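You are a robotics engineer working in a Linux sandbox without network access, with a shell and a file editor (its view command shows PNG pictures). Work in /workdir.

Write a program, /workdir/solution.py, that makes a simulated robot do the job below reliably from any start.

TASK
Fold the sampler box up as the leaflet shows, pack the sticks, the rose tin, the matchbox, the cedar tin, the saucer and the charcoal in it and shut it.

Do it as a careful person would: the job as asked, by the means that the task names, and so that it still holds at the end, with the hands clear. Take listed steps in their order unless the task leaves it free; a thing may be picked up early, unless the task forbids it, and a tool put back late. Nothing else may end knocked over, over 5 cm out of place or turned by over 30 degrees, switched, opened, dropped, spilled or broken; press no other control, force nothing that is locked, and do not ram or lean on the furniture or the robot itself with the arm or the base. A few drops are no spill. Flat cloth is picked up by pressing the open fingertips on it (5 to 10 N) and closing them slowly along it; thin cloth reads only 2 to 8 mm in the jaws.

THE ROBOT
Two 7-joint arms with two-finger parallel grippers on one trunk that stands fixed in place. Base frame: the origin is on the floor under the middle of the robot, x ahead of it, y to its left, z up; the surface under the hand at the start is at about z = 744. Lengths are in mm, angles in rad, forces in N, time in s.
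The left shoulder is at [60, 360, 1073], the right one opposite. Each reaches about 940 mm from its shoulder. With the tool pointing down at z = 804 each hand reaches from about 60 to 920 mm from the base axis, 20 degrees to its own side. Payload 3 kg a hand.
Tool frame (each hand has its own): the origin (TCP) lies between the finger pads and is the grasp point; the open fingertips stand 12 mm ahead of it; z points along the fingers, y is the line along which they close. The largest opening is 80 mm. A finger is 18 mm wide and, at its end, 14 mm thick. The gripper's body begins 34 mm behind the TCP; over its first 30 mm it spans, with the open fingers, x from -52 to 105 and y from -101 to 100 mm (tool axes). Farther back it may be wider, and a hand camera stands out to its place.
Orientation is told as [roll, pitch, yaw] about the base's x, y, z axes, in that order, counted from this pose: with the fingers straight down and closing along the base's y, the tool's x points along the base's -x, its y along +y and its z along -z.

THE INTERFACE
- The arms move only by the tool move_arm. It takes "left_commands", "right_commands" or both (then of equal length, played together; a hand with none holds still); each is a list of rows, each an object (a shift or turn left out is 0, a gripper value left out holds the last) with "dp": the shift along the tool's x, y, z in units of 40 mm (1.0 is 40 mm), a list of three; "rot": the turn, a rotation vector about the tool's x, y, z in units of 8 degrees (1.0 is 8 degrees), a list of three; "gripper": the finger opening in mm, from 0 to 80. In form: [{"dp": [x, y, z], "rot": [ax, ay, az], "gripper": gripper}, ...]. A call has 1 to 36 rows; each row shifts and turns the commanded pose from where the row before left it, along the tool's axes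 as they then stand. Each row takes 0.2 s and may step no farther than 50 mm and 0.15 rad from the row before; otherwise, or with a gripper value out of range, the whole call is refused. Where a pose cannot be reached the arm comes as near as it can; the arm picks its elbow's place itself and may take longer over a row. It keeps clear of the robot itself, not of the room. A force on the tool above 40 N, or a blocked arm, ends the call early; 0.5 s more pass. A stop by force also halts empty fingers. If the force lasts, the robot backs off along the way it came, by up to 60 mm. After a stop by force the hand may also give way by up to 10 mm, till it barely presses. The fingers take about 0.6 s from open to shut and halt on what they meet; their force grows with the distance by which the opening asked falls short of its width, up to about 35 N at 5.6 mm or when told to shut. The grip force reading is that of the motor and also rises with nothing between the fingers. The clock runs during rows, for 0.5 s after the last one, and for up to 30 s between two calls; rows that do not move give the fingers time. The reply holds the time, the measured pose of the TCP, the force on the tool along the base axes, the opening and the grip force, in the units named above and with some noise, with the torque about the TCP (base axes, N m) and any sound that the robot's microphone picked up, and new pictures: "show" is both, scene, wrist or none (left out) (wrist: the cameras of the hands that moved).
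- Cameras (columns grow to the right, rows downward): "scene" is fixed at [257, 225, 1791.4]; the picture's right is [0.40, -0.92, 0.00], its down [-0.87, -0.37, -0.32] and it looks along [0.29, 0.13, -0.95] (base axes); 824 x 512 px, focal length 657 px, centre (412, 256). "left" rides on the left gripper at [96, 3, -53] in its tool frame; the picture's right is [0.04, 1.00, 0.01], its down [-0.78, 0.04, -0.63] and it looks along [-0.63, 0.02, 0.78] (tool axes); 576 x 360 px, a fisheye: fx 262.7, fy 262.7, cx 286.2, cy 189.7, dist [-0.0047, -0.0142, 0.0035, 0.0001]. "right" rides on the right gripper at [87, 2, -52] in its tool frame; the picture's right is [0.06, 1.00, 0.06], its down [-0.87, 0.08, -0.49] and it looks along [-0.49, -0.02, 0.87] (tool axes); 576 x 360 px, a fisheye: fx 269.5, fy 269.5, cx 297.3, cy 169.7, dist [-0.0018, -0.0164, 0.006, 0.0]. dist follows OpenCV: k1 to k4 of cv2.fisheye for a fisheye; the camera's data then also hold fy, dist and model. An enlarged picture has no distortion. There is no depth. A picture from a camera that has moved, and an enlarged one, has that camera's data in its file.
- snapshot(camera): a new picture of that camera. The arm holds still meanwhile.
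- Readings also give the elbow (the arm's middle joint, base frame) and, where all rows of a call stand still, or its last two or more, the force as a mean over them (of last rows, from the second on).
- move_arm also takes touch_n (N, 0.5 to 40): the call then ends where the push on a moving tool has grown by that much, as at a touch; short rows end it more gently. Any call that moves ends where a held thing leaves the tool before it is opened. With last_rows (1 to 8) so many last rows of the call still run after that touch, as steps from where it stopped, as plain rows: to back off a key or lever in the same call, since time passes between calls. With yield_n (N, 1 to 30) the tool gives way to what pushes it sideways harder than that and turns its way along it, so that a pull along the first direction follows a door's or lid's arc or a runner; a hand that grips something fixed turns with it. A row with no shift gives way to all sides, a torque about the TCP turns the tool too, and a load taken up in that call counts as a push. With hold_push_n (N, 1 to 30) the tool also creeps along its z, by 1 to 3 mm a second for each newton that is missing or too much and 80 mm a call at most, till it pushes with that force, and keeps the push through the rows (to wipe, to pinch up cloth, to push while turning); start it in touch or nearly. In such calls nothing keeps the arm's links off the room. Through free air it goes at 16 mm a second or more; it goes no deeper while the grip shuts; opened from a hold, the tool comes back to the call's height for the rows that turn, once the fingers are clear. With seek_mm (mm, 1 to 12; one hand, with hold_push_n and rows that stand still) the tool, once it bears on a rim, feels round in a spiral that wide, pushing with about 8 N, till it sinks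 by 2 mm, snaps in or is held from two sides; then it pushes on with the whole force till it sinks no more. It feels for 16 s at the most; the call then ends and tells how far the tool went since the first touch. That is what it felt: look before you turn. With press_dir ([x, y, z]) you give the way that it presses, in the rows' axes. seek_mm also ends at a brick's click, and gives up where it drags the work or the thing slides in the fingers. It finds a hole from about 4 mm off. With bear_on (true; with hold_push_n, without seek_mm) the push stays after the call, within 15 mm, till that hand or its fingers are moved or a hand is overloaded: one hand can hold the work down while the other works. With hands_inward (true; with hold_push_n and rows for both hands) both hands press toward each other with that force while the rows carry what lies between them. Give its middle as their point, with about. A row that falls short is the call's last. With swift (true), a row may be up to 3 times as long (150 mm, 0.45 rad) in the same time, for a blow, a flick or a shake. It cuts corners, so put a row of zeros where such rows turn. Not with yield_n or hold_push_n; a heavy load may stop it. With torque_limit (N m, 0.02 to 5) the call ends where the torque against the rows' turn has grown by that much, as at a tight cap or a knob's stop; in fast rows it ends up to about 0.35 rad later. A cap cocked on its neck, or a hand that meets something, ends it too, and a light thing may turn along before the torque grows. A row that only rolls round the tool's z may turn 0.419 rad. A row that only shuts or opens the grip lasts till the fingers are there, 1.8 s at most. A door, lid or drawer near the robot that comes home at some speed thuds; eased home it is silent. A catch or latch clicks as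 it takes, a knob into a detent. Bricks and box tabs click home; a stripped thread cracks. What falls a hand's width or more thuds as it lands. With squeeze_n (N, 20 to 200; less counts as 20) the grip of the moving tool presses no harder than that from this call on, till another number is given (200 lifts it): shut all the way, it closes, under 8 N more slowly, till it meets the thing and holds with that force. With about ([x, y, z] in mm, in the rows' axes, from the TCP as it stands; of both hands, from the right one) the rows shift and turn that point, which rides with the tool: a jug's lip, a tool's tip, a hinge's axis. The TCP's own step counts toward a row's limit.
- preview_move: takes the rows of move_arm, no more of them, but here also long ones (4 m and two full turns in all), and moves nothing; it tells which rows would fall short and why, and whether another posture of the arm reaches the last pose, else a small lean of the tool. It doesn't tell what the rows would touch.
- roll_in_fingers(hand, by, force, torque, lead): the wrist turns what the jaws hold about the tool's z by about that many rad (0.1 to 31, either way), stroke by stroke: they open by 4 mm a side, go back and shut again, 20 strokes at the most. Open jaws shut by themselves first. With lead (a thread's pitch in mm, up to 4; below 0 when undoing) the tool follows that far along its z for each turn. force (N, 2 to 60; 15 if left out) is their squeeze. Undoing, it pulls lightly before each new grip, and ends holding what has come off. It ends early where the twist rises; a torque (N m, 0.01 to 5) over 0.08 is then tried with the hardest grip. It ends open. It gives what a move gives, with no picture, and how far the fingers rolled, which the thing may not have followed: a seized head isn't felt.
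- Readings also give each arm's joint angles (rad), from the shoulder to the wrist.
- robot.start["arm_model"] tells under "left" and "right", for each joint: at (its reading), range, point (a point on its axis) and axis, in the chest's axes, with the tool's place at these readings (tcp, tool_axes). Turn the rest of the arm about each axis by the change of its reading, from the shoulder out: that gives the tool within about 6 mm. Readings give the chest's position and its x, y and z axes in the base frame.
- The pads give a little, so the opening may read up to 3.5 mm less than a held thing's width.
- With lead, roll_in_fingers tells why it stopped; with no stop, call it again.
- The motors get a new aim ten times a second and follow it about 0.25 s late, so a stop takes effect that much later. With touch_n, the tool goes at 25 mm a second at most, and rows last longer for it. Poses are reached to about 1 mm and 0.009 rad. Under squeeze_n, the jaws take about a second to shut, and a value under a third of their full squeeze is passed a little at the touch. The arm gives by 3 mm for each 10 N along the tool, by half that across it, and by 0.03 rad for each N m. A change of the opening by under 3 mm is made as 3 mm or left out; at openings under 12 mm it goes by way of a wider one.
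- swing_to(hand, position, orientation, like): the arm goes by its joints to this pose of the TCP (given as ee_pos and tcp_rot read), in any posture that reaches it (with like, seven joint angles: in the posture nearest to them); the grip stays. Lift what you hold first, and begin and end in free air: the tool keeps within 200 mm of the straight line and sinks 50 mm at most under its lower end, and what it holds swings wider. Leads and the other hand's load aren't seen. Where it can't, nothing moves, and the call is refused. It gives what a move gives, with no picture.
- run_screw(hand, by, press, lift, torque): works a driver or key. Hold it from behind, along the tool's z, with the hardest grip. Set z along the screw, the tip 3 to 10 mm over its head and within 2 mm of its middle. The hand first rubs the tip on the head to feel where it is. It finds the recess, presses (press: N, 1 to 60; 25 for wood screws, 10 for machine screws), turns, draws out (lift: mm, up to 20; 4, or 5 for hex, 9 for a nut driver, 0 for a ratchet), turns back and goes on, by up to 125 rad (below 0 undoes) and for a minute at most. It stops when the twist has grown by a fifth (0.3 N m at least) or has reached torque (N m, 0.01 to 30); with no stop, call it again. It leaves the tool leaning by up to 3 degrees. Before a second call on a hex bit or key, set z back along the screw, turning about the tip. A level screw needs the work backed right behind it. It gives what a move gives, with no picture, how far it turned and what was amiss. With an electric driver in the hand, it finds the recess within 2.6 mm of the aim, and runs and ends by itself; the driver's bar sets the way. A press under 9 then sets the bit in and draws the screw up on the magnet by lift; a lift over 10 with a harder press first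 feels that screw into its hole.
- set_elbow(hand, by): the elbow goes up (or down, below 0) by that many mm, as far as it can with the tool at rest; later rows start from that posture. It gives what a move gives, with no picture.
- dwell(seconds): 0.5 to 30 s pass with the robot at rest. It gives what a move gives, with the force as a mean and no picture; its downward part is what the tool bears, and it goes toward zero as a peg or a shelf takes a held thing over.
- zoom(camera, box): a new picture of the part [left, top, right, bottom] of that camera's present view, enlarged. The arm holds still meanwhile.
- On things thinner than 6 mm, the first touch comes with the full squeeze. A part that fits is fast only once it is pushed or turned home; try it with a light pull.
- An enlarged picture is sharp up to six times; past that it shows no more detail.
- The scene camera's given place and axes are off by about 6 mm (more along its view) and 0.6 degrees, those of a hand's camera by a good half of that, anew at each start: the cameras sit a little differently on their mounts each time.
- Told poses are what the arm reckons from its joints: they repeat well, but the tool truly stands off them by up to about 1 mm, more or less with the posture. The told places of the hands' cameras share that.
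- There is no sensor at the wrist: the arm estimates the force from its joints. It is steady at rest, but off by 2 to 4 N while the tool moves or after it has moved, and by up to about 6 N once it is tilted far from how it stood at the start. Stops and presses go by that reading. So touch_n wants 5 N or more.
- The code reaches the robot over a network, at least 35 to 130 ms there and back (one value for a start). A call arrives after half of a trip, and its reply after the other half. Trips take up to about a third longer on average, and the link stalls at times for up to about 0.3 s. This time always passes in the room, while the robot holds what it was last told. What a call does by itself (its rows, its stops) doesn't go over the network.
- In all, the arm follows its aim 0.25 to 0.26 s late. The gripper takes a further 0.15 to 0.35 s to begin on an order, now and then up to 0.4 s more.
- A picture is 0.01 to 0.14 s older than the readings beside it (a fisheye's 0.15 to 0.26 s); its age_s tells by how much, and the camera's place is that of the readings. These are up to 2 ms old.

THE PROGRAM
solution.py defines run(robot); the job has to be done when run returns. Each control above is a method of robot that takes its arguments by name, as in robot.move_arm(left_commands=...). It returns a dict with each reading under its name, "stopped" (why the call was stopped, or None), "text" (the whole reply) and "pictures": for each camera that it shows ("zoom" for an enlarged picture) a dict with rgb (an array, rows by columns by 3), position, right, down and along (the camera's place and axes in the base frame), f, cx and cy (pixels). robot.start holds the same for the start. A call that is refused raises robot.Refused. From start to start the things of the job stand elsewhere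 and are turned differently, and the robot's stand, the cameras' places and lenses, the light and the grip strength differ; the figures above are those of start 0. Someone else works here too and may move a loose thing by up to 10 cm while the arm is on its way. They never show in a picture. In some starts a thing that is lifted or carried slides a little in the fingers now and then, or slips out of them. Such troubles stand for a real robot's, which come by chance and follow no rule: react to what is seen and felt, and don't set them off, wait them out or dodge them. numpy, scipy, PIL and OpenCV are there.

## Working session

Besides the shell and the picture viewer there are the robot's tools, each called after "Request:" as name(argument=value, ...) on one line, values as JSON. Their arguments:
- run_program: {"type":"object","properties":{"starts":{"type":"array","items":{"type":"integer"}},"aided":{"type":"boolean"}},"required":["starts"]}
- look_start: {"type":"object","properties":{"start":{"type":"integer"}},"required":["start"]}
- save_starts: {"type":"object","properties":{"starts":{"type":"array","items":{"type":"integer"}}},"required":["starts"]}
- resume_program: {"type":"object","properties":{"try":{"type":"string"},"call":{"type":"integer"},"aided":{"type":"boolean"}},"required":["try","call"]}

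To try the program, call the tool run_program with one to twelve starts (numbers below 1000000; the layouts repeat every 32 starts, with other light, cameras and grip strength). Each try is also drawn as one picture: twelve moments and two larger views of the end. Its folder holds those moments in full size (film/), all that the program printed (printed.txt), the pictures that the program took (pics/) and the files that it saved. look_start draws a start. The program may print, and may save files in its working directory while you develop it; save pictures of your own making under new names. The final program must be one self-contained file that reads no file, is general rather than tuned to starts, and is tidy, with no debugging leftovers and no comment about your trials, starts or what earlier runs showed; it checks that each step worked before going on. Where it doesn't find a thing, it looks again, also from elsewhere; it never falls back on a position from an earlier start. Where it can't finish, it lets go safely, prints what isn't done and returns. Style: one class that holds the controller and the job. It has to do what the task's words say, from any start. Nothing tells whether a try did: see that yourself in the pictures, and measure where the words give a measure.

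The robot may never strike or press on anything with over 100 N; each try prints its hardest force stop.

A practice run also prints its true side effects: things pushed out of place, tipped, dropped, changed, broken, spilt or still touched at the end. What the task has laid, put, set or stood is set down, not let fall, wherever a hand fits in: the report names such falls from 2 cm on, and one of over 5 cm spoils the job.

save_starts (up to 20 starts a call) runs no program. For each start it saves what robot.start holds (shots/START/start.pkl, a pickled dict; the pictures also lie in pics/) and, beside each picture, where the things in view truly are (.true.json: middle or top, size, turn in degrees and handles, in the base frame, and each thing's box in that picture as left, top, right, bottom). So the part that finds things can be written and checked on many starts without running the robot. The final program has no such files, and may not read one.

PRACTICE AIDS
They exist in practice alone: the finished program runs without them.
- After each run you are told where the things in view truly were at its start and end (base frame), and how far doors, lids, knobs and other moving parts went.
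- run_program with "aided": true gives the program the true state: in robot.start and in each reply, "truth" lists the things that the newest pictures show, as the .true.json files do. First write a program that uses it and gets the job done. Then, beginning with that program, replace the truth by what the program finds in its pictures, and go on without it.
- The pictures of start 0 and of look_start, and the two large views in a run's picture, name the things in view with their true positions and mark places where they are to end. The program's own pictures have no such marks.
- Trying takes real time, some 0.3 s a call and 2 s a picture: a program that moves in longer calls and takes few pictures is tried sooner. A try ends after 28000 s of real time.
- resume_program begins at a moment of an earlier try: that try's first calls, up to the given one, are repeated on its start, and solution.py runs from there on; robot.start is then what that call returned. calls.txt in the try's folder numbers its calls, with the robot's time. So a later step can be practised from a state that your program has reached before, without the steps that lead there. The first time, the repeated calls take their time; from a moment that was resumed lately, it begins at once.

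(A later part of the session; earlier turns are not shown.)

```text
truly, at the start (base frame, mm): sampler box middle [650.0, 24.0, 739.0], turned 9.0 degrees; sticks middle [616.0, -324.0, 747.0], turned 104.0 degrees; sampler box inside top [649.0, 25.0, 740.0], turned 9.0 degrees; rose tin middle [762.0, -265.0, 748.0], turned 24.0 degrees; matchbox middle [750.0, -364.0, 745.0], turned 101.0 degrees; cedar tin middle [850.0, -270.0, 748.0], turned 123.0 degrees; saucer middle [553.0, -238.0, 746.0], turned -167.0 degrees; charcoal middle [625.0, -203.0, 747.0], turned -168.0 degrees; sampler box left back ear middle [523.0, 116.0, 739.0], turned to 0.0 degrees (shut 90.0, open 0.0); sampler box left side middle [540.0, 6.0, 739.0], turned to 0.0 degrees (shut 90.0, open 0.0); sampler box back wall middle [633.0, 133.0, 739.0], turned to -0.0 degrees (shut 90.0, open 0.0); sampler box left lid wing middle [516.0, 226.0, 739.0], turned to 0.0 degrees (shut 90.0, open 0.0); sampler box left front ear middle [557.0, -105.0, 739.0], turned to -0.0 degrees (shut 90.0, open 0.0); sampler box lid middle [616.0, 238.0, 739.0], turned to 0.0 degrees (shut 90.0, open 0.0); sampler box front wall middle [667.0, -86.0, 739.0], turned to -0.0 degrees (shut 90.0, open 0.0); sampler box wall top middle [671.0, -114.0, 739.0], turned to -0.0 degrees (shut 90.0, open 0.0)
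truly, at the end (base frame, mm): sampler box left front ear middle [524.0, -68.0, 764.0], turned to 89.6 degrees (shut 90.0, open 0.0); sampler box wall top middle [581.0, -66.0, 788.0], turned to 88.3 degrees (shut 90.0, open 0.0); yellow leaf bowl middle [632.0, 594.0, 752.0], turned -73.0 degrees; sampler box front wall middle [581.0, -69.0, 764.0], turned to 89.4 degrees (shut 90.0, open 0.0); sampler box inner wall middle [581.0, -62.0, 764.0], turned to 90.8 degrees (shut 90.0, open 0.0); sampler box left side middle [492.0, 15.0, 764.0], turned to 89.6 degrees (shut 90.0, open 0.0); sampler box left lid wing middle [498.0, 20.0, 765.0], turned to 92.8 degrees (shut 90.0, open 0.0); sampler box lid middle [579.0, 24.0, 785.0], turned to 94.7 degrees (shut 90.0, open 0.0); pink leaf bowl middle [717.0, 598.0, 752.0], turned -123.0 degrees; blue pond dish middle [661.0, 766.0, 752.0], turned -88.0 degrees; sampler box right side middle [665.0, 20.0, 764.0], turned to 89.6 degrees (shut 90.0, open 0.0)
truly, parts that move: sampler box left back ear turns from 90 (shut) to 0 (open) degrees: 0 at the start, 0 to 91.8 on the way, 89.6 at the end; sampler box left side turns from 90 (shut) to 0 (open) degrees: 0 at the start, 0 to 133.2 on the way, 89.6 at the end; sampler box back wall turns from 90 (shut) to 0 (open) degrees: -0 at the start, -2.5 to 90.5 on the way, 87.6 at the end; sampler box left lid wing turns from 90 (shut) to 0 (open) degrees: 0 at the start, 0 to 172 on the way, 92.8 at the end; sampler box left front ear turns from 90 (shut) to 0 (open) degrees: -0 at the start, -0 to 108.3 on the way, 89.6 at the end; sampler box lid turns from 90 (shut) to 0 (open) degrees: 0 at the start, 0 to 94.7 on the way, 94.7 at the end; sampler box front wall turns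 from 90 (shut) to 0 (open) degrees: -0 at the start, -0 to 90.6 on the way, 89.4 at the end; sampler box wall top turns from 90 (shut) to 0 (open) degrees: -0 at the start, -0 to 98.9 on the way, 88.3 at the end
pack the saucer something slipped out of the fingers

start 336: the program ran to its end; ended at 751 s after 504 calls; force stops 0; side effects: none; picture: runs/097_start336/film.png
truly, at the start (base frame, mm): sampler box middle [550.0, 19.0, 736.0], turned 18.0 degrees; sticks middle [651.0, -241.0, 744.0], turned -9.0 degrees; sampler box inside top [549.0, 21.0, 737.0], turned 18.0 degrees; rose tin middle [763.0, -351.0, 745.0], turned -114.0 degrees; matchbox middle [916.0, -223.0, 742.0], turned -116.0 degrees; cedar tin middle [535.0, -398.0, 745.0], turned 110.0 degrees; saucer middle [754.0, -222.0, 743.0], turned -50.0 degrees; charcoal middle [675.0, -169.0, 744.0], turned 3.0 degrees; sampler box back wall middle [516.0, 125.0, 736.0], turned to -0.0 degrees (shut 90.0, open 0.0); sampler box left back ear middle [410.0, 91.0, 736.0], turned to 0.0 degrees (shut 90.0, open 0.0); sampler box left side middle [444.0, -15.0, 736.0], turned to 0.0 degrees (shut 90.0, open 0.0); sampler box lid middle [483.0, 226.0, 736.0], turned to 0.0 degrees (shut 90.0, open 0.0); sampler box left lid wing middle [386.0, 198.0, 736.0], turned to 0.0 degrees (shut 90.0, open 0.0); sampler box right back ear middle [622.0, 158.0, 736.0], turned to 0.0 degrees (shut 90.0, open 0.0); sampler box right side middle [656.0, 53.0, 736.0], turned to 0.0 degrees (shut 90.0, open 0.0); sampler box front wall middle [584.0, -87.0, 736.0], turned to -0.0 degrees (shut 90.0, open 0.0)
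truly, at the end (base frame, mm): sampler box inside top [539.0, 17.0, 737.0], turned 9.0 degrees; green leaf bowl middle [402.0, 566.0, 749.0], turned -100.0 degrees; yellow leaf bowl middle [494.0, 581.0, 749.0], turned -65.0 degrees; pink leaf bowl middle [578.0, 596.0, 749.0], turned -115.0 degrees; sampler box left front ear middle [496.0, -77.0, 761.0], turned to 89.6 degrees (shut 90.0, open 0.0); sampler box wall top middle [553.0, -67.0, 785.0], turned to 89.3 degrees (shut 90.0, open 0.0); sampler box front wall middle [554.0, -71.0, 761.0], turned to 89.4 degrees (shut 90.0, open 0.0); blue pond dish middle [501.0, 755.0, 749.0], turned -80.0 degrees; sampler box inner wall middle [553.0, -63.0, 761.0], turned to 89.9 degrees (shut 90.0, open 0.0); sampler box left side middle [454.0, 1.0, 761.0], turned to 89.6 degrees (shut 90.0, open 0.0); sampler box left lid wing middle [459.0, 7.0, 762.0], turned to 93.4 degrees (shut 90.0, open 0.0); sampler box lid middle [538.0, 22.0, 782.0], turned to 94.7 degrees (shut 90.0, open 0.0); burner leaflet middle [708.0, 790.0, 867.0], turned -80.0 degrees; sampler box right side middle [625.0, 29.0, 761.0], turned to 89.6 degrees (shut 90.0, open 0.0); sampler box left back ear middle [468.0, 88.0, 761.0], turned to 89.6 degrees (shut 90.0, open 0.0)
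truly, parts that move: sampler box back wall turns from 90 (shut) to 0 (open) degrees: -0 at the start, -2.5 to 90.5 on the way, 87.6 at the end; sampler box left back ear turns from 90 (shut) to 0 (open) degrees: 0 at the start, 0 to 91.4 on the way, 89.6 at the end; sampler box left side turns from 90 (shut) to 0 (open) degrees: 0 at the start, 0 to 132.9 on the way, 89.6 at the end; sampler box lid turns from 90 (shut) to 0 (open) degrees: 0 at the start, 0 to 94.7 on the way, 94.7 at the end; sampler box left lid wing turns from 90 (shut) to 0 (open) degrees: 0 at the start, 0 to 172 on the way, 93.4 at the end; sampler box right back ear turns from 90 (shut) to 0 (open) degrees: 0 at the start, -0.3 to 90.1 on the way, 89.6 at the end; sampler box right side turns from 90 (shut) to 0 (open) degrees: 0 at the start, 0 to 134.5 on the way, 89.6 at the end; sampler box front wall turns from 90 (shut) to 0 (open) degrees: -0 at the start, -0.1 to 90.6 on the way, 89.4 at the end

start 324: the program ran to its end; ended at 758 s after 534 calls; force stops 0; side effects: none; picture: runs/097_start324/film.png
truly, at the start (base frame, mm): sampler box middle [675.0, 105.0, 747.0], turned 28.0 degrees; sticks middle [693.0, -209.0, 755.0], turned 179.0 degrees; sampler box inside top [674.0, 107.0, 748.0], turned 28.0 degrees; rose tin middle [870.0, -168.0, 756.0], turned -9.0 degrees; matchbox middle [805.0, -341.0, 753.0], turned -177.0 degrees; cedar tin middle [878.0, -246.0, 756.0], turned -91.0 degrees; saucer middle [645.0, -152.0, 754.0], turned 55.0 degrees; charcoal middle [774.0, -133.0, 755.0], turned 77.0 degrees; sampler box left back ear middle [525.0, 150.0, 747.0], turned to 0.0 degrees (shut 90.0, open 0.0); sampler box back wall middle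 [622.0, 203.0, 747.0], turned to -0.0 degrees (shut 90.0, open 0.0); sampler box left lid wing middle [481.0, 251.0, 747.0], turned to 0.0 degrees (shut 90.0, open 0.0); sampler box lid middle [572.0, 296.0, 747.0], turned to 0.0 degrees (shut 90.0, open 0.0); sampler box left side middle [577.0, 52.0, 747.0], turned to 0.0 degrees (shut 90.0, open 0.0); sampler box right back ear middle [720.0, 255.0, 747.0], turned to 0.0 degrees (shut 90.0, open 0.0); sampler box right lid wing middle [659.0, 347.0, 747.0], turned to 0.0 degrees (shut 90.0, open 0.0); sampler box lid flap middle [524.0, 386.0, 747.0], turned to 0.0 degrees (shut 90.0, open 0.0)
truly, at the end (base frame, mm): sampler box left front ear middle [593.0, -38.0, 772.0], turned to 89.6 degrees (shut 90.0, open 0.0); sampler box wall top middle [648.0, -24.0, 796.0], turned to 87.6 degrees (shut 90.0, open 0.0); sampler box front wall middle [649.0, -27.0, 772.0], turned to 89.4 degrees (shut 90.0, open 0.0); sampler box inner wall middle [647.0, -20.0, 772.0], turned to 91.6 degrees (shut 90.0, open 0.0); sampler box left side middle [543.0, 35.0, 772.0], turned to 89.6 degrees (shut 90.0, open 0.0); sampler box left lid wing middle [548.0, 41.0, 774.0], turned to 93.1 degrees (shut 90.0, open 0.0); sampler box lid middle [626.0, 64.0, 793.0], turned to 94.7 degrees (shut 90.0, open 0.0)
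truly, parts that move: sampler box left back ear turns from 90 (shut) to 0 (open) degrees: 0 at the start, 0 to 91.2 on the way, 89.6 at the end; sampler box back wall turns from 90 (shut) to 0 (open) degrees: -0 at the start, -2.4 to 90.5 on the way, 87.6 at the end; sampler box left lid wing turns from 90 (shut) to 0 (open) degrees: 0 at the start, 0 to 172 on the way, 93.1 at the end; sampler box lid turns from 90 (shut) to 0 (open) degrees: 0 at the start, -1.8 to 94.7 on the way, 94.7 at the end; sampler box left side turns from 90 (shut) to 0 (open) degrees: 0 at the start, 0 to 133 on the way, 89.6 at the end; sampler box right back ear turns from 90 (shut) to 0 (open) degrees: 0 at the start, 0 to 90.1 on the way, 89.6 at the end; sampler box right lid wing turns from 90 (shut) to 0 (open) degrees: 0 at the start, 0 to 172 on the way, 92.8 at the end; sampler box lid flap turns from 90 (shut) to 0 (open) degrees: 0 at the start, -0.3 to 107.8 on the way, 85 at the end
```

```bash
cd /workdir; dev/sm 12; grep -v '^  L' runs/097_start342/log.txt | cut -c1-260 | sed -n '14,40p'
```

```text
## runs/097_start320 == END MARK 573 986s
  clear_space 27  the rose tin is not between the fingers [('clear_space', 1910), ('carry', 1856), ('take', 1877), ('close_on', 1038)]
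## runs/097_start321 == lock_front_wall MARK 166 316s
  lock_front_wall 166  the inner wall does not go down [('lock_front_wall', 1509), ('squeeze', 1505)]
  lock_front_wall 166  the tabs do not take [('lock_front_wall', 1521)]
  lock_front_wall 166  the tabs do not take [('lock_front_wall', 1521)]
  lock_front_wall 166  the tabs do not take [('lock_front_wall', 1521)]
  lock_front_wall 166  the tabs do not take [('lock_front_wall', 1521)]
  lock_front_wall 166 !! FAIL RuntimeError('gave up') []
## runs/097_start323 == END MARK 525 932s
## runs/097_start324 == END MARK 534 903s
## runs/097_start328 == END MARK 554 963s
  pack_saucer 439  something slipped out of the fingers [('pack', 1922), ('carry', 1862), ('go', 1018), ('move', 988)]
## runs/097_start330 == END MARK 491 916s
## runs/097_start333 == END MARK 466 904s
## runs/097_start334 == END MARK 543 910s
  pack_saucer 433  something slipped out of the fingers [('pack', 1922), ('carry', 1860), ('go', 1018), ('move', 988)]
## runs/097_start336 == END MARK 504 887s
## runs/097_start338 == END MARK 480 917s
## runs/097_start339 == END MARK 504 915s
  lock_front_wall 155  the inner wall does not go down [('lock_front_wall', 1509), ('squeeze', 1505)]
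## runs/097_start342 == clear_space MARK 27 35s
  clear_space 27   ! #31 ['the right forearm leant on something, up to 17 N', 'stopped (right hand): the arm was blocked']
  clear_space 27  the right arm was stopped on its way [('clear_space', 1908), ('locate_things', 1711), ('spot_things', 1665), ('look_down', 1655)]
  clear_space 27   ! #36 ['the right forearm leant on something, up to 12 N']
  clear_space 27   ! #37 ['the right forearm leant on something, up to 9 N']
  clear_space 27   ! #38 ['the right forearm leant on something, up to 4 N']
  clear_space 27   ! #43 ['the right forearm leant on something, up to 24 N', 'stopped (right hand): the arm was blocked (forearm on something outside)']
  clear_space 27  the right arm was stopped on its way [('clear_space', 1908), ('locate_things', 1711), ('spot_things', 1665), ('look_down', 1655)]
  clear_space 27   ! #49 ['the right forearm leant on something, up to 6 N']
  clear_space 27   ! #55 ['the right forearm leant on something, up to 28 N', 'stopped (right hand): the arm was blocked (forearm on something outside)']
  clear_space 27  the right arm was stopped on its way [('clear_space', 1908), ('locate_things', 1711), ('spot_things', 1665), ('look_down', 1655)]
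  clear_space 27   ! #67 ['the right forearm leant on something, up to 19 N', 'stopped (right hand): the arm was blocked (forearm on something outside)']
  clear_space 27  the right arm was stopped on its way [('clear_space', 1908), ('locate_things', 1711), ('spot_things', 1665), ('look_down', 1655)]
  clear_space 27   ! #72 ['the right forearm leant on something, up to 6 N']
  clear_space 27   ! #73 ['the right forearm leant on something, up to 8 N']
  clear_space 27   ! #79 ['the right forearm leant on something, up to 21 N']
  clear_space 27   ! #80 ['the right forearm leant on something, up to 21 N']
  clear_space 27   ! #82 ['the right forearm leant on something, up to 30 N', 'stopped (right hand): the arm was blocked (forearm on something outside)']
  clear_space 27  the right arm was stopped on its way [('clear_space', 1908), ('locate_things', 1711), ('spot_things', 1665), ('look_down', 1655)]
  clear_space 27 !! FAIL RuntimeError('gave up') []
    m #28 park:5 l[30 200 148] F[2 1 -1] w0.0 c228
    m #29 travel l[75 206 238] F[-0 1 -2] w0.0 [0.5 -0.7 -1.0 2.6 -0.7 1.0 0.0] [-56 510 1339]
    m #30 look_down:1 r[-31 -130 148] F[1 -1 -2] w80.0 c220
  ! #31 ['the right forearm leant on something, up to 17 N', 'stopped (right hand): the arm was blocked; the commanded pose is now the measured one']
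  S #31
!! SETBACK the right arm was stopped on its way [('clear_space', 1908), ('locate_things', 1711), ('spot_things', 1665), ('look_down', 1655)]
  ! #36 ['the right forearm leant on something, up to 12 N']
    m #36 review:5 l[75 206 258] F[1 -0 -1] w0.0 c469
  ! #37 ['the right forearm leant on something, up to 9 N']
    m #37 travel l[62 209 270] F[2 -0 -1] w0.0 [0.6 -0.9 -1.0 2.6 -0.8 1.3 -0.7] [-89 549 1294]
  ! #38 ['the right forearm leant on something, up to 4 N']
    m #38 travel r[-50 -114 270] F[2 -3 -1] w80.0 [0.3 1.1 1.2 1.0 -1.0 1.6 -1.1] [313 -193 1195]
    m #39 review:6 l[62 209 270] F[1 0 -1] w80.0 r[-49 -114 270] F[2 -3 -1] w80.0 c221
    m #42 travel l[75 206 238] F[1 -1 -2] w80.0 [0.5 -0.7 -1.0 2.6 -0.7 1.0 0.0] [-55 510 1339]
  ! #43 ['the right forearm leant on something, up to 24 N', 'stopped (right hand): the arm was blocked (forearm on something outside); the commanded pose is now the measured one']
  S #43
!! SETBACK the right arm was stopped on its way [('clear_space', 1908), ('locate_things', 1711), ('spot_things', 1665), ('look_down', 1655)]
    m #48 review:5 l[75 206 258] F[2 -0 -1] w80.0 c469
  ! #49 ['the right forearm leant on something, up to 6 N']
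    m #49 travel l[63 208 270] F[2 -0 -1] w80.0 [0.6 -0.9 -1.0 2.6 -0.8 1.3 -0.7] [-89 549 1294]
    m #50 travel r[-49 -113 270] F[-1 -0 1] w80.0 [0.3 1.1 1.2 1.0 -1.0 1.5 -1.1] [313 -193 1196]
    m #51 review:6 l[63 208 270] F[2 -0 -1] w80.0 r[-49 -114 270] F[-1 -1 1] w80.0 c221
    m #54 travel l[76 207 238] F[1 1 -1] w80.0 [0.5 -0.7 -1.0 2.6 -0.7 1.0 0.0] [-55 510 1340]
  ! #55 ['the right forearm leant on something, up to 28 N', 'stopped (right hand): the arm was blocked (forearm on something outside); the commanded pose is now the measured one']
  S #55
!! SETBACK the right arm was stopped on its way [('clear_space', 1908), ('locate_things', 1711), ('spot_things', 1665), ('look_down', 1655)]
    m #60 review:5 l[76 207 257] F[1 -0 -3] w80.0 c463
```

```bash
cd /workdir && for s in 321 339 330; do echo "## $s"; sed -n '/== roll_front/,/== fold_back/p' runs/097_start$s/log.txt | sed -n '/roll_front_wal:3[0-9]/,$p' | cut -c1-170 | head -42; done
```

```text
## 321
  L #155 roll_front_wal:30 0.88 mv[-1 -6 -0] FW=78? WT=29? IW=5? NFE=84? FFE=89?
    m #156 roll_front_wal:32 r[20 -71 71] F[-4 -4 4] w10.1 c110
    m #157 roll_front_wal:34 r[-82 -69 50] F[-0 -2 7] w80.0 c141
    m #158 roll_front_wal:35 l[89 72 29] F[6 5 2] w2.9 r[-48 -69 51] F[-6 -4 4] w80.0 c131
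    m #159 roll_front_wal:36 l[88 72 29] F[6 5 2] w2.9 r[-46 -61 43] F[-6 1 21] w78.5 c109
    m #160 roll_front_wal:37 r[0 -108 38] F[-3 0 7] w80.0 c128
  L #162 roll_front_wal:38 0.89 mv[5 -4 3] FW=92? WT=97? IW=31? NS=90? NFE=90?
    m #163 roll_front_wal:40 l[85 69 28] F[2 2 0] w28.2 r[-9 -103 38] F[-3 0 7] w80.0 c129
    m #164 roll_front_wal:41 r[2 -80 24] F[-0 -1 10] w25.2 c120
    m #165 roll_front_wal:42 l[20 170 120] F[2 -1 1] w28.2 c178
== lock_front_wall MARK 166 316s
    m #167 lock_front_wal:16 r[1 -81 20] F[-1 3 5] w24.3 c179
    m #168 squeeze:2 r[1 -81 20] F[-1 -2 7] w21.0 c181
    m #169 squeeze:4 r[1 -81 20] F[-0 1 2] w29.4 c181
    m #170 squeeze:2 r[1 -81 20] F[-1 -1 3] w19.1 c181
    m #171 squeeze:4 r[1 -81 21] F[-2 2 2] w27.7 c180
    m #172 squeeze:2 r[2 -81 20] F[-1 -3 4] w17.7 c181
    m #173 squeeze:4 r[1 -81 20] F[-2 -0 2] w26.3 c181
    m #174 squeeze:2 r[2 -81 21] F[-1 0 3] w17.1 c182
    m #175 squeeze:4 r[2 -81 20] F[-0 -0 2] w25.6 c180
    m #176 squeeze:2 r[2 -81 20] F[-1 1 1] w16.2 c181
    m #177 squeeze:4 r[1 -81 20] F[-0 2 0] w24.8 c180
    m #178 squeeze:2 r[2 -81 20] F[-1 -0 3] w14.3 c182
    m #179 squeeze:4 r[1 -82 20] F[-3 0 2] w23.2 c181
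    m #180 squeeze:2 r[1 -82 20] F[-1 0 2] w13.9 c182
    m #181 squeeze:4 r[1 -82 20] F[0 -0 1] w22.7 c180
    m #182 squeeze:2 r[2 -81 20] F[-2 0 1] w12.3 c181
    m #183 squeeze:4 r[1 -81 20] F[-1 1 -0] w20.7 c180
!! SETBACK the inner wall does not go down [('lock_front_wall', 1509), ('squeeze', 1505)]
  L #186 setback 
    m #188 let_go:10 r[1 -82 63] F[-0 -1 1] w20.9 c188
    m #189 let_go:10 l[20 180 164] F[3 -0 -1] w28.2 c187
    m #190 review:5 l[19 180 258] F[3 0 1] w28.2 c188
    m #191 travel l[-20 230 270] F[2 -0 2] w28.2 [-1.2 0.9 1.7 2.2 -1.0 1.3 -0.5] [233 554 1270]
    m #192 review:5 r[0 -82 257] F[-2 -2 0] w21.9 c195
    m #193 travel r[-21 -110 270] F[-2 0 -0] w24.0 [-0.7 0.4 1.2 2.0 -0.4 1.1 -1.0] [228 -404 1350]
    m #194 review:6 l[-20 230 270] F[1 1 1] w80.0 r[-20 -110 270] F[-1 0 2] w80.0 c239
  L #196 review:7 0.83 mv[-94 -0 -43] FW=46? IW=3? NS=76? FS=71? FFE=82?
    m #197 travel l[-20 290 270] F[1 3 2] w80.0 [-0.9 1.1 1.6 1.8 -1.1 1.5 -1.3] [303 523 1219]
    m #198 travel r[-20 -50 270] F[0 -1 -0] w80.0 [-1.0 0.5 1.7 2.3 -0.5 1.0 0.1] [196 -431 1361]
    m #199 review:6 l[-20 290 270] F[1 2 2] w80.0 r[-20 -50 270] F[-1 -1 -0] w80.0 c199
  L #201 review:7 0.78 mv[0 0 0] IW=0? NFE=84? FFE=79?
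## 339
  L #144 roll_front_wal:30 0.92 mv[-3 -1 -1] FW=81? WT=29? IW=-13? NS=67? NFE=84? FFE=89?
    m #145 roll_front_wal:32 r[20 -70 70] F[-1 -5 4] w9.9 c99
  ! DRIFT #146 r [0.354, 0.281, 0.155, 2.513, 0.707, 0.258, -1.625] pred [1.82, 0.56, -1.14, 2.78, -0.82, -0.23, 0.19] got [1.822, 0.546, -1.107, 2.805, -0.646, -0.234, 0
    m #146 roll_front_wal:34 r[-82 -69 50] F[-1 -6 5] w80.2 c146
    m #147 roll_front_wal:35 l[91 68 28] F[6 6 3] w3.0 r[-48 -69 50] F[-5 -8 4] w80.2 c138
    m #148 roll_front_wal:36 r[-46 -61 44] F[-6 -1 21] w78.3 c114
    m #149 roll_front_wal:37 r[1 -108 37] F[-3 3 6] w80.2 c132
  L #151 roll_front_wal:38 0.82 mv[6 -5 3] FW=91? WT=97? IW=33? NS=90? NFE=90?
    m #152 roll_front_wal:40 l[86 64 27] F[1 -0 1] w28.1 r[-10 -103 37] F[-2 2 6] w80.2 c132
    m #153 roll_front_wal:41 r[1 -79 23] F[-1 -1 8] w25.8 c122
    m #154 roll_front_wal:42 l[20 169 119] F[1 -0 -0] w28.1 c215
== lock_front_wall MARK 155 320s
    m #156 lock_front_wal:16 r[1 -81 19] F[0 2 5] w25.1 c216
    m #157 squeeze:2 r[1 -81 19] F[-0 -1 3] w21.3 c217
    m #158 squeeze:4 r[0 -81 18] F[-1 1 3] w29.6 c217
    m #159 squeeze:2 r[0 -81 18] F[-1 -1 4] w19.8 c217
    m #160 squeeze:4 r[0 -81 19] F[-0 -0 2] w28.1 c217
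    m #161 squeeze:2 r[0 -81 19] F[-0 -0 2] w18.2 c219
    m #162 squeeze:4 r[0 -82 18] F[-1 -1 0] w26.6 c218
    m #163 squeeze:2 r[0 -81 19] F[-1 -1 4] w17.1 c219
    m #164 squeeze:4 r[0 -81 19] F[-1 0 2] w25.8 c217
    m #165 squeeze:2 r[0 -81 19] F[-0 -1 2] w16.3 c218
    m #166 squeeze:4 r[0 -81 18] F[-0 0 2] w25.1 c217
    m #167 squeeze:2 r[0 -81 19] F[-1 -1 3] w14.4 c218
    m #168 squeeze:4 r[0 -81 18] F[-0 0 1] w23.2 c217
    m #169 squeeze:2 r[-0 -81 18] F[-1 -1 2] w12.2 c219
    m #170 squeeze:4 r[0 -81 18] F[-1 0 1] w19.4 c218
    m #171 squeeze:2 r[1 -81 18] F[-0 0 5] w12.2 c218
    m #172 squeeze:4 r[0 -81 19] F[-0 1 1] w20.5 c218
!! SETBACK the inner wall does not go down [('lock_front_wall', 1509), ('squeeze', 1505)]
  L #175 setback 
    m #177 let_go:10 l[20 179 164] F[1 -0 0] w28.1 c225
    m #178 let_go:10 r[0 -83 63] F[-0 0 1] w20.5 c214
    m #179 review:5 l[20 179 258] F[-0 -0 1] w28.1 c216
    m #180 travel l[-20 230 270] F[0 0 2] w28.1 [-1.2 1.0 1.9 2.4 -1.0 1.4 -0.5] [229 575 1252]
    m #181 review:5 r[0 -81 257] F[-1 -0 -0] w20.5 c186
    m #182 travel r[-20 -110 270] F[-1 2 1] w20.5 [1.3 -0.4 -0.8 2.5 -0.4 1.0 -0.8] [95 -457 1383]
    m #183 review:6 l[-20 230 270] F[0 -0 1] w79.8 r[-20 -110 270] F[-1 1 1] w79.8 c266
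  L #185 review:7 0.80 mv[8 -0 -1] IW=86? FFE=95?
    m #188 lock_front_wal:16 r[-0 -81 21] F[0 0 1] w79.8 c158
    m #189 squeeze:2 r[-0 -81 21] F[1 0 1] w9.1 c158
  L #191 lock_front_wal:18 0.87 mv[1 1 -1] WT=71? IW=110?
## 330
  L #114 roll_front_wal:30 0.89 mv[-1 -2 -1] FW=77? WT=29? IW=4? NFE=84? FFE=89?
    m #115 roll_front_wal:32 l[87 66 29] F[1 3 6] w2.8 r[20 -71 70] F[-2 -5 4] w9.6 c90
    m #116 roll_front_wal:34 r[-82 -68 50] F[2 -2 6] w80.0 c154
    m #117 roll_front_wal:35 r[-48 -68 50] F[-5 -3 6] w80.0 c144
    m #118 roll_front_wal:36 r[-46 -61 37] F[-1 4 8] w80.0 c82
    m #119 roll_front_wal:37 r[0 -108 36] F[-3 4 5] w80.0 c98
  L #121 roll_front_wal:38 0.80 mv[3 -6 2] FW=91? WT=97? IW=34? lid=3? NS=88? NFE=88?
    m #122 roll_front_wal:40 l[87 66 29] F[0 1 1] w28.0 c98
    m #123 roll_front_wal:41 r[1 -79 22] F[1 -3 8] w24.4 c73
    m #125 roll_front_wal:42 l[20 170 121] F[1 -0 -0] w28.0 c109
    m #125 roll_front_wal:42 l[20 170 121] F[1 -0 -0] w28.0 c109
== lock_front_wall MARK 126 296s
    m #128 lock_front_wal:16 r[1 -80 19] F[2 -1 4] w24.0 c108
    m #128 lock_front_wal:16 r[1 -80 19] F[2 -1 4] w24.0 c108
    m #129 squeeze:2 r[-0 -80 19] F[0 -1 7] w18.4 c109
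    m #130 squeeze:4 r[-0 -79 21] F[-0 -1 2] w26.4 c110
    m #131 squeeze:2 r[-0 -79 23] F[-0 -3 2] w12.4 c111
    m #132 squeeze:4 r[-0 -79 20] F[-1 -0 0] w20.0 c110
    m #133 squeeze:2 r[-0 -79 21] F[-1 -1 -0] w9.6 c110
  L #135 lock_front_wal:18 0.71 mv[5 4 -0] WT=71? IW=108?
    m #136 lock_front_wal:19 r[-4 -83 21] F[-2 -1 -0] w14.4 c110
    m #137 lock_front_wal:20 r[0 -83 12] F[-2 0 1] w14.4 c103
    m #138 squeeze:2 r[0 -83 12] F[-2 0 1] w9.2 c103
    m #139 lock_front_wal:22 r[0 -83 12] F[-5 -2 11] w9.2 c103
    m #140 lock_front_wal:23 r[0 -83 12] F[-2 0 2] w13.2 c103
  ! #141 ['heard: click, click']
    m #141 lock_front_wal:24 r[0 -82 6] F[-1 -1 4] w13.2 c101
    m #142 lock_front_wal:25 r[-1 -83 14] F[1 -1 1] w30.4 c105
    m #143 lock_front_wal:31 r[-1 -83 80] F[0 -1 2] w30.4 c155
  L #145 lock_front_wal:32 0.77 mv[0 -0 0] WT=90? IW=90?
== fold_back_ears MARK 146 329s
```

```bash
cd /workdir && for D in runs/089* runs/090* runs/093* runs/097*; do echo "$(basename $D) $(grep -h 'roll_front_wal:36' $D/log.txt | head -1 | grep -o 'r\[.*w[0-9.]*') | $(grep -h 'L .*roll_front_wal:38' $D/log.txt | head -1 | grep -o 'mv\[[^]]*\]') | $(sed -n '/== lock_front/,/lock_front_wal:18/p' $D/log.txt | grep 'squeeze:2' | grep -o 'w[0-9.]*' | tr '\n' ' ')"; done 2>/dev/null | cut -c1-170
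```

```text
089_start0 r[-46 -61 41] F[-2 1 14] w79.9 | mv[2 -3 1] | w19.0 w9.1 
089_start11 r[-46 -60 41] F[-2 2 14] w79.5 | mv[2 -5 2] | w18.7 w9.6 
089_start15 r[-46 -61 43] F[-7 0 17] w79.6 | mv[5 -4 3] | w18.7 w9.4 
089_start16 r[-46 -60 42] F[-6 0 16] w79.0 | mv[3 -3 2] | w18.9 w14.9 w10.2 
089_start17 r[-46 -61 42] F[-2 2 15] w79.5 | mv[4 -4 2] | w19.1 w17.5 w14.2 w9.2 
089_start18 r[-46 -61 42] F[-6 1 15] w79.6 | mv[4 -3 2] | w18.3 w9.8 
089_start22 r[-46 -60 45] F[-8 1 19] w79.2 | mv[4 -2 2] | w19.1 w14.4 w12.9 w10.1 
089_start4 r[-46 -61 44] F[-7 1 19] w78.6 | mv[4 -3 2] | w20.5 w19.4 w16.7 w14.6 w12.2 w9.2 
089_start5 r[-46 -61 42] F[-5 -1 14] w79.5 | mv[3 -4 2] | w17.7 w9.8 
089_start9 r[-46 -60 39] F[-1 2 11] w79.4 | mv[4 -6 3] | w20.3 w17.8 w14.3 w9.4 
090_start19 r[-46 -61 41] F[0 4 15] w79.6 | mv[2 -4 2] | w16.2 w9.4 
090_start20 r[-46 -61 42] F[-3 3 15] w79.2 | mv[3 -4 2] | w18.9 w9.2 
090_start21 r[-46 -61 43] F[-5 1 18] w79.0 | mv[4 -5 3] | w20.5 w17.3 w13.8 w11.8 w9.6 
090_start23 r[-47 -61 42] F[-5 1 15] w79.2 | mv[3 -4 2] | w18.9 w14.1 w9.6 
090_start24 r[-46 -60 42] F[-5 1 15] w79.4 | mv[3 -4 2] | w18.5 w9.1 
090_start25 r[-46 -60 42] F[-3 3 18] w79.9 | mv[4 -4 3] | w18.8 w14.2 w11.6 w9.6 
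090_start26 r[-46 -60 41] F[-3 1 14] w79.6 | mv[5 -3 2] | w18.4 w9.8 
090_start27 r[-45 -60 42] F[-2 1 15] w79.3 | mv[4 -5 3] | w20.5 w16.9 w16.3 w15.5 w13.6 w12.4 w9.8 
090_start28 r[-45 -61 42] F[-8 0 15] w78.8 | mv[4 -4 2] | w19.7 w16.6 w9.2 
090_start29 r[-47 -61 42] F[-5 0 16] w79.4 | mv[1 -4 2] | w19.8 w9.1 
090_start30 r[-46 -60 41] F[-2 2 13] w79.8 | mv[3 -5 2] | w18.5 w15.4 w9.2 
090_start31 r[-46 -60 42] F[-2 0 15] w79.2 | mv[3 -4 2] | w19.4 w9.2 
093_start224 r[-46 -61 42] F[-5 2 13] w79.9 | mv[2 -2 1] | w19.0 w9.8 
093_start225 r[-46 -61 43] F[-8 -3 17] w79.2 | mv[4 -3 2] | w19.6 w14.6 w12.3 w9.3 
093_start227 r[-46 -60 40] F[-1 -0 14] w79.6 | mv[4 -5 2] | w19.4 w15.1 w9.4 
093_start228 r[-46 -61 43] F[-6 1 15] w79.4 | mv[3 -4 2] | w19.3 w14.5 w11.3 w9.9 
093_start230 r[-47 -61 42] F[-5 -0 14] w79.7 | mv[3 -3 2] | w17.6 w9.7 
093_start232 r[-46 -61 42] F[-3 0 14] w79.2 | mv[3 -4 2] | w19.2 w14.8 w13.3 w10.0 
093_start237 r[-46 -60 42] F[-4 0 16] w79.2 | mv[4 -5 3] | w20.7 w19.6 w18.1 w17.4 w15.8 w14.1 w12.0 w9.3 
093_start238 r[-46 -61 41] F[-1 3 12] w79.9 | mv[3 -3 2] | w18.1 w9.2 
093_start240 r[-46 -61 43] F[-5 1 18] w79.2 | mv[4 -3 2] | w19.5 w15.8 w9.6 
093_start245 r[-46 -61 41] F[-3 0 12] w79.7 | mv[2 -4 2] | w18.9 w9.6 
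093_start246 r[-46 -61 43] F[-5 2 15] w79.4 | mv[3 -3 1] | w18.6 w13.5 w9.7 
093_start253 r[-46 -61 42] F[-2 2 14] w79.5 | mv[3 -4 2] | w20.6 w16.8 w15.4 w13.9 w12.2 w9.3 
097_start320 r[-46 -61 44] F[-7 -1 16] w78.9 | mv[4 -2 2] | w19.6 w14.7 w12.9 w9.9 
097_start321 r[-46 -61 43] F[-6 1 21] w78.5 | mv[5 -4 3] | w21.0 w19.1 w17.7 w17.1 w16.2 w14.3 w13.9 w12.3 w9.7 
097_start323 r[-46 -60 39] F[-1 1 11] w79.9 | mv[4 -5 3] | w19.1 w13.5 w11.6 w9.6 
097_start324 r[-46 -61 42] F[-4 1 15] w79.6 | mv[3 -2 2] | w18.3 w13.1 w9.9 
097_start328 r[-46 -60 42] F[-3 2 16] w79.6 | mv[2 -4 2] | w19.1 w14.6 w9.2 
097_start330 r[-46 -61 37] F[-1 4 8] w80.0 | mv[3 -6 2] | w18.4 w12.4 w9.6 
097_start333 r[-46 -60 42] F[-4 0 15] w79.5 | mv[5 -4 2] | w19.7 w14.8 w13.0 w11.0 w9.9 
097_start334 r[-46 -61 43] F[-4 -1 16] w79.5 | mv[3 -4 2] | w20.1 w16.4 w12.5 w9.3 
097_start336 r[-46 -61 41] F[-3 1 16] w79.4 | mv[2 -4 2] | w18.8 w10.1 
097_start338 r[-46 -61 40] F[0 1 13] w79.8 | mv[3 -4 2] | w18.3 w9.6 
097_start339 r[-46 -61 44] F[-6 -1 21] w78.3 | mv[6 -5 3] | w21.3 w19.8 w18.2 w17.1 w16.3 w14.4 w12.2 w12.2 w9.1 
097_start342  |  | 
```

View /workdir/runs/097_start342/film.png

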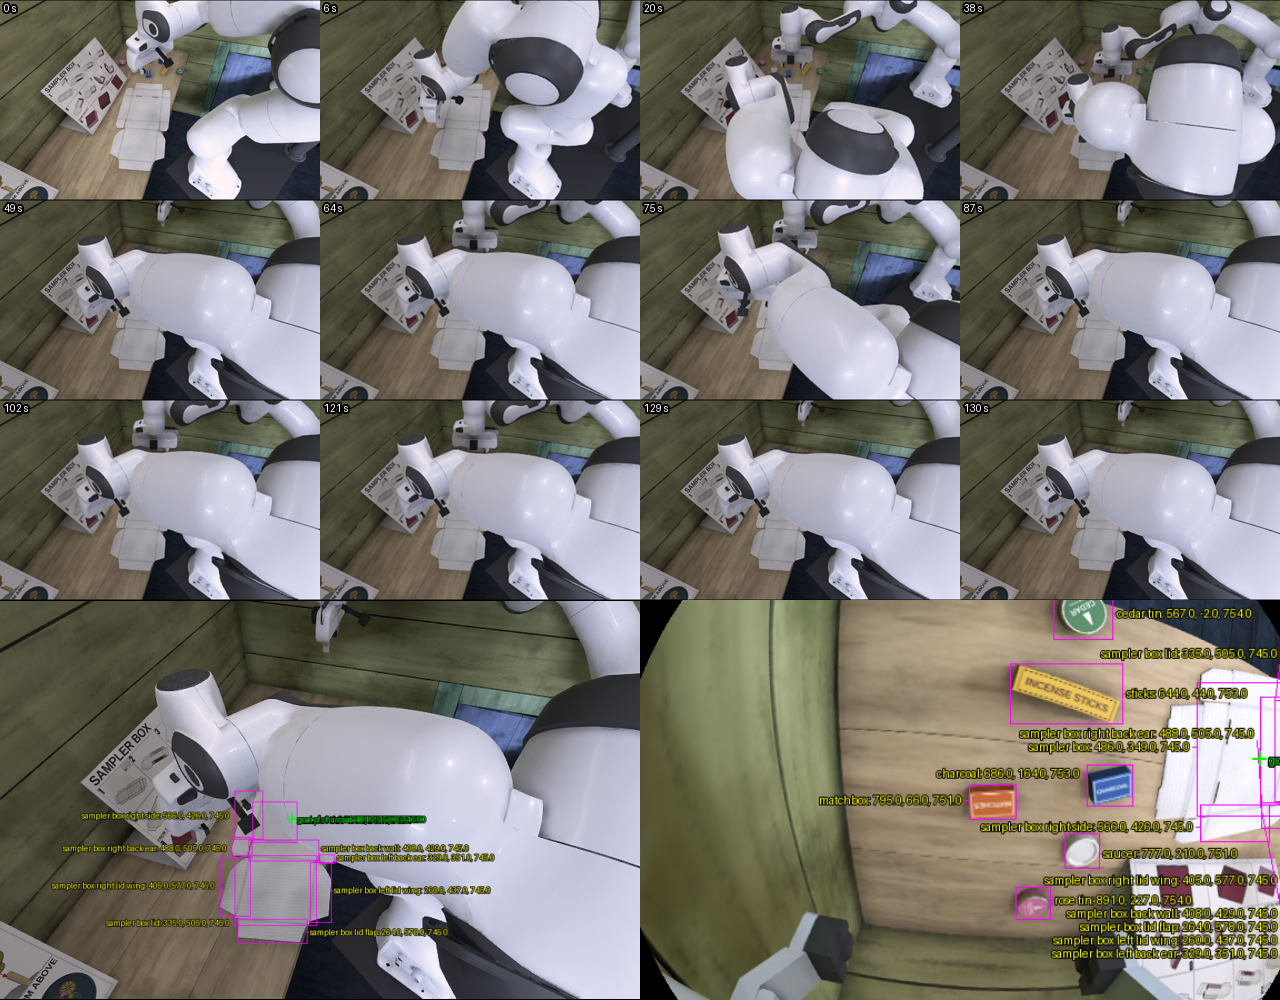

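```bash
cd /workdir && cat src/c_arm.py; grep -v '^  L' runs/097_start342/log.txt | cut -c1-200 | sed -n '1,13p'; grep '^  L' runs/097_start342/log.txt | head -2
```

```text
# ---------------------------------------------------------------------------------------------
# Arms
# ---------------------------------------------------------------------------------------------

ARM_LENGTH = 719.0                      # shoulder to wrist, stretched
WRIST_BACK, WRIST_ASIDE = 207.0, 88.0   # the wrist's place behind and beside the TCP


def arm_of(start, hand):
    """The arm's model in the base frame, with a cautious guess of where the wall on the right is."""
    model = start['arm_model'][hand]
    chest, axes = vec(*start['chest position']), np.array(start['chest axes'])
    axis = np.array(model['axis']) @ axes
    return dict(at=vec(*model['at']), range=np.array(model['range']), point=np.array(model['point']) @ axes + chest,
                axis=axis / np.linalg.norm(axis, axis=1, keepdims=True), tcp=vec(*model['tcp']) @ axes + chest,
                tool=(np.array(model['tool_axes']) @ axes).T, side=1 if hand == 'left' else -1, wall=vec(0, 1, 0, -590))


def forward(arm, joints):
    """For many postures at once: TCP, tool axes, a point on each joint, and the Jacobian."""
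    axes, shift = np.tile(np.eye(3), (len(joints), 1, 1)), np.zeros((len(joints), 3))
    points, spins = [], []
    for point, axis, angle in zip(arm['point'], arm['axis'], (joints - arm['at']).T):
        points.append(axes @ point + shift)
        spins.append(axes @ axis)
        axes = axes @ rotation(np.outer(angle, axis))
        shift = points[-1] - axes @ point
    tcp, points, spins = axes @ arm['tcp'] + shift, np.stack(points, 1), np.stack(spins, 1)
    jacobian = np.concatenate([np.cross(spins, tcp[:, None] - points) / 1000, spins], 2).transpose(0, 2, 1)
    return tcp, axes @ arm['tool'], points, jacobian


def solve(arm, joints, pose, rounds):
    """The postures nearest to the given ones that reach the pose, and by how much each misses it."""
    for _ in range(rounds):
        tcp, axes, _, jacobian = forward(arm, joints)
        miss = np.concatenate([(pose[0] - tcp) / 1000, rotvec(pose[1] @ axes.transpose(0, 2, 1))], 1)
        back = jacobian.transpose(0, 2, 1)
        step = (back @ np.linalg.solve(jacobian @ back + 1e-5 * np.eye(6), miss[..., None]))[..., 0]
        joints = np.clip(joints + step / np.maximum(abs(step).max(1, keepdims=True) / 0.3, 1), *arm['range'].T)
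    return joints, abs(miss).max(1)


def between(a, b, share):
    return a[0] + (b[0] - a[0]) * share, a[1] @ rotation(rotvec(a[1].T @ b[1]) * share)


def backed(pose, distance, grip=None):
    """The pose drawn back along the fingers."""
    return pose[0] - distance * pose[1][:, 2], pose[1], grip


def raised(pose, height, grip=None):
    return pose[0] + vec(0, 0, height), pose[1], grip


def steps_between(a, b, stride, twist):
    angle = math.degrees(np.linalg.norm(rotvec(a[1].T @ b[1])))
    return max(1, math.ceil(np.linalg.norm(b[0] - a[0]) / stride), math.ceil(angle / twist))


def balls(arm, joints, also=None):
    """Middles and radii of balls that stand for the forearm, the wrist and the hand, the last `also` at another pose."""
    tcp, axes, points, jacobian = forward(arm, joints)
    elbow, wrist = points[:, 3], points[:, 4]
    forearm, motor = arm['side'] * jacobian[:, 3:, 4], -arm['side'] * jacobian[:, 3:, 5]
    parts = [(elbow + 60 * jacobian[:, 3:, 3], 66), (elbow - 60 * jacobian[:, 3:, 3], 66), (wrist + 280 * forearm, 62),
             (wrist + 190 * forearm + 30 * motor, 55), (wrist + 90 * forearm + 85 * motor, 38), (wrist + 80 * motor, 55), (wrist, 55)]
    hands = [(tcp, axes)] + ([(also[0][None], also[1][None])] if also else [])
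    parts += [(tcp + axes @ vec(*at), radius) for tcp, axes in hands for at, radius in (
        ((0, 0, -250), 50), ((0, 0, -200), 46), ((0, 0, -150), 46), ((0, 72, -65), 34), ((0, -72, -65), 34),
        ((-10, 0, -75), 44), ((92, 0, -65), 28), ((0, 0, -10), 25))]
    return np.stack([middle for middle, _ in parts], 1), vec(*[radius for _, radius in parts])


def clearance(ours, theirs):
    """The least gap between either forearm and the other arm with its hand."""
    gaps = np.linalg.norm(ours[0][:, :, None] - theirs[0][:, None], axis=-1) - ours[1][:, None] - theirs[1]
    return np.minimum(gaps[:, :7].min((1, 2)), gaps[:, :, :7].min((1, 2)))


def off_wall(arm, parts, count=None):
    """How well each posture keeps its first `count` balls off the wall on the right; 1 is ample."""
    return ((parts[0] @ arm['wall'][:3] - arm['wall'][3] - parts[1])[:, :count].min(1) - 20) / 30


def comfort(arm, joints, other):
    """How far each posture is from limits, singular poses, collisions and an awkward elbow; 1 is ample."""
    _, _, points, jacobian = forward(arm, joints)
    parts, elbow = balls(arm, joints), points[:, 3] - arm['point'][0]
    shoulder = points[:, 1:2] + vec(60, -60)[:, None] * jacobian[:, None, 3:, 1], vec(66, 66)
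    return np.min([np.minimum(joints - arm['range'][:, 0], arm['range'][:, 1] - joints).min(1) / 0.35,
                   np.linalg.svd(jacobian, compute_uv=False)[:, -1] / 0.07,
                   (clearance(parts, other) - 25) / 50 if other else np.ones(len(joints)),
                   (clearance(parts, shoulder) - 20) / 40, off_wall(arm, parts, 10),
                   (elbow[:, 2] + 130) / 120, (elbow[:, 0] + 260) / 60], 0)


def good_postures(arm, now, poses, other=None):
    """Postures at the first pose from which the arm can follow all the poses, with their comfort, the best first."""
    toward = -arm['side'] * math.radians(bearing(poses[0][0] - arm['point'][0]))
    seeds = [now] + [(toward + swivel, lean, -swivel, 2.0, 0.5 * swivel * lean, 1.0, roll)
                     for swivel in np.arange(-1.8, 1.9, 0.3) for lean in (-0.4, 0.3, 0.8) for roll in (-2.4, 0.8)]
    first, miss = solve(arm, np.array(seeds), poses[0], 30)
    first = first[miss < 1e-3]
    if not len(first):
        return []
    joints, worst = first, comfort(arm, first, other)
    for share in (0.3, 0.5, 0.7):
        worst = np.minimum(worst, off_wall(arm, balls(arm, now + share * (first - now))) + 0.3)
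    for a, b in zip(poses, poses[1:]):
        count = steps_between(a, b, 30, 8)
        for k in range(count):
            joints, miss = solve(arm, joints, between(a, b, (k + 1) / count), 3)
            worst = np.minimum(worst, comfort(arm, joints, other) - 100 * miss)
    start = forward(arm, now[None])[0]
    bulge = np.linalg.norm(forward(arm, (first + now) / 2)[0] - (start + poses[0][0]) / 2, axis=1)
    outward = balls(arm, joints)[0][:, 1:6, 1].mean(1) * arm['side']
    score = np.minimum(worst, 1) - np.maximum(bulge - 50, 0) / 60 + outward / 400 - 0.03 * abs(first - now).max(1)
    return [(first[k], worst[k]) for k in np.argsort(-score) if worst[k] > 0.05]


def spare_reach(arm, pose):
    offset = pose[0] - WRIST_BACK * pose[1][:, 2] - arm['point'][0]
    along = offset @ pose[1][:, 2]
    return ARM_LENGTH - math.hypot(math.sqrt(offset @ offset - along ** 2) - WRIST_ASIDE, along)


def lattice(xs, ys, zs):
    return np.stack(np.meshgrid(xs, ys, zs), -1).reshape(-1, 3).astype(float)


def finger_points(pose, opening):
    across = opening / 2 + np.linspace(0, 14, 5)
    half = np.vstack([lattice(np.linspace(-9, 9, 6), across, (TIP,)), lattice((-10, 10), across + 12, (-20, -32))])
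    return pose[0] + np.vstack([half, half * (1, -1, 1)]) @ pose[1].T


BODY_POINTS = np.vstack([lattice((-30, 0, 30), range(-100, 101, 10), (-34, -65, -100)),
                         lattice((-52,), (-40, 0, 40), (-35, -100)),
                         lattice((60, 85, 110), (-35, 0, 35), (-45, -100)),
                         lattice((-70, 0, 70), (-70, 0, 70), (-170, -260))])


def hand_solids(pose, opening):
    """Blocks that enclose a hand and its wrist."""
    gap = opening / 2
    return [placed(solid, *pose) for solid in (
        block(-12, 12, gap - 2, gap + 30, -36, 15), block(-12, 12, -gap - 30, 2 - gap, -36, 15),
        block(-56, 36, -105, 105, -130, -31), block(30, 125, -40, 40, -110, -35), block(-75, 75, -75, 75, -330, -100))]


== find_blank MARK 0 0s
    m #4 travel l[77 137 150] F[2 -2 1] w80.0 [0.8 -0.3 -1.3 2.7 -0.4 0.6 0.7] [79 456 1385]
    m #5 travel r[-70 -130 150] F[-0 0 -2] w80.0 [0.3 1.0 0.9 1.3 -0.8 1.2 0.5] [326 -214 1195]
    m #9 travel l[86 172 180] F[1 -0 -1] w80.0 [0.9 -0.7 -1.4 2.6 -0.9 1.0 -0.6] [-11 566 1317]
    m #10 travel r[-35 -134 180] F[-0 0 -2] w80.0 [0.3 1.2 1.1 1.0 -1.0 1.4 -1.1] [326 -189 1153]
    m #14 travel l[91 174 149] F[1 1 0] w80.0 [1.0 -1.0 -1.5 2.6 -1.2 1.1 -2.0] [-15 617 1260]
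    m #15 travel r[-35 -135 150] F[-1 0 0] w80.0 [0.3 1.3 1.2 1.0 -1.1 1.4 -2.7] [332 -191 1138]
    m #19 travel l[90 171 101] F[1 -1 -1] w80.0 [1.1 -0.7 -1.7 2.6 -1.1 0.8 -0.5] [42 585 1309]
    m #20 travel r[-35 -134 101] F[0 0 0] w80.0 [0.3 1.3 1.1 1.0 -1.1 1.3 -1.1] [333 -187 1120]
    m #24 survey:11 l[30 200 14] F[2 0 0] w0.0 c244
    m #25 survey:12 l[30 201 3] F[2 0 1] w0.0 c246
    m #26 survey:15 l[30 200 100] F[0 -2 -3] w0.0 c232
== clear_space MARK 27 35s
  L #26 survey edge 134 skew 11.5 leaf -296
  L #34 setback 
```

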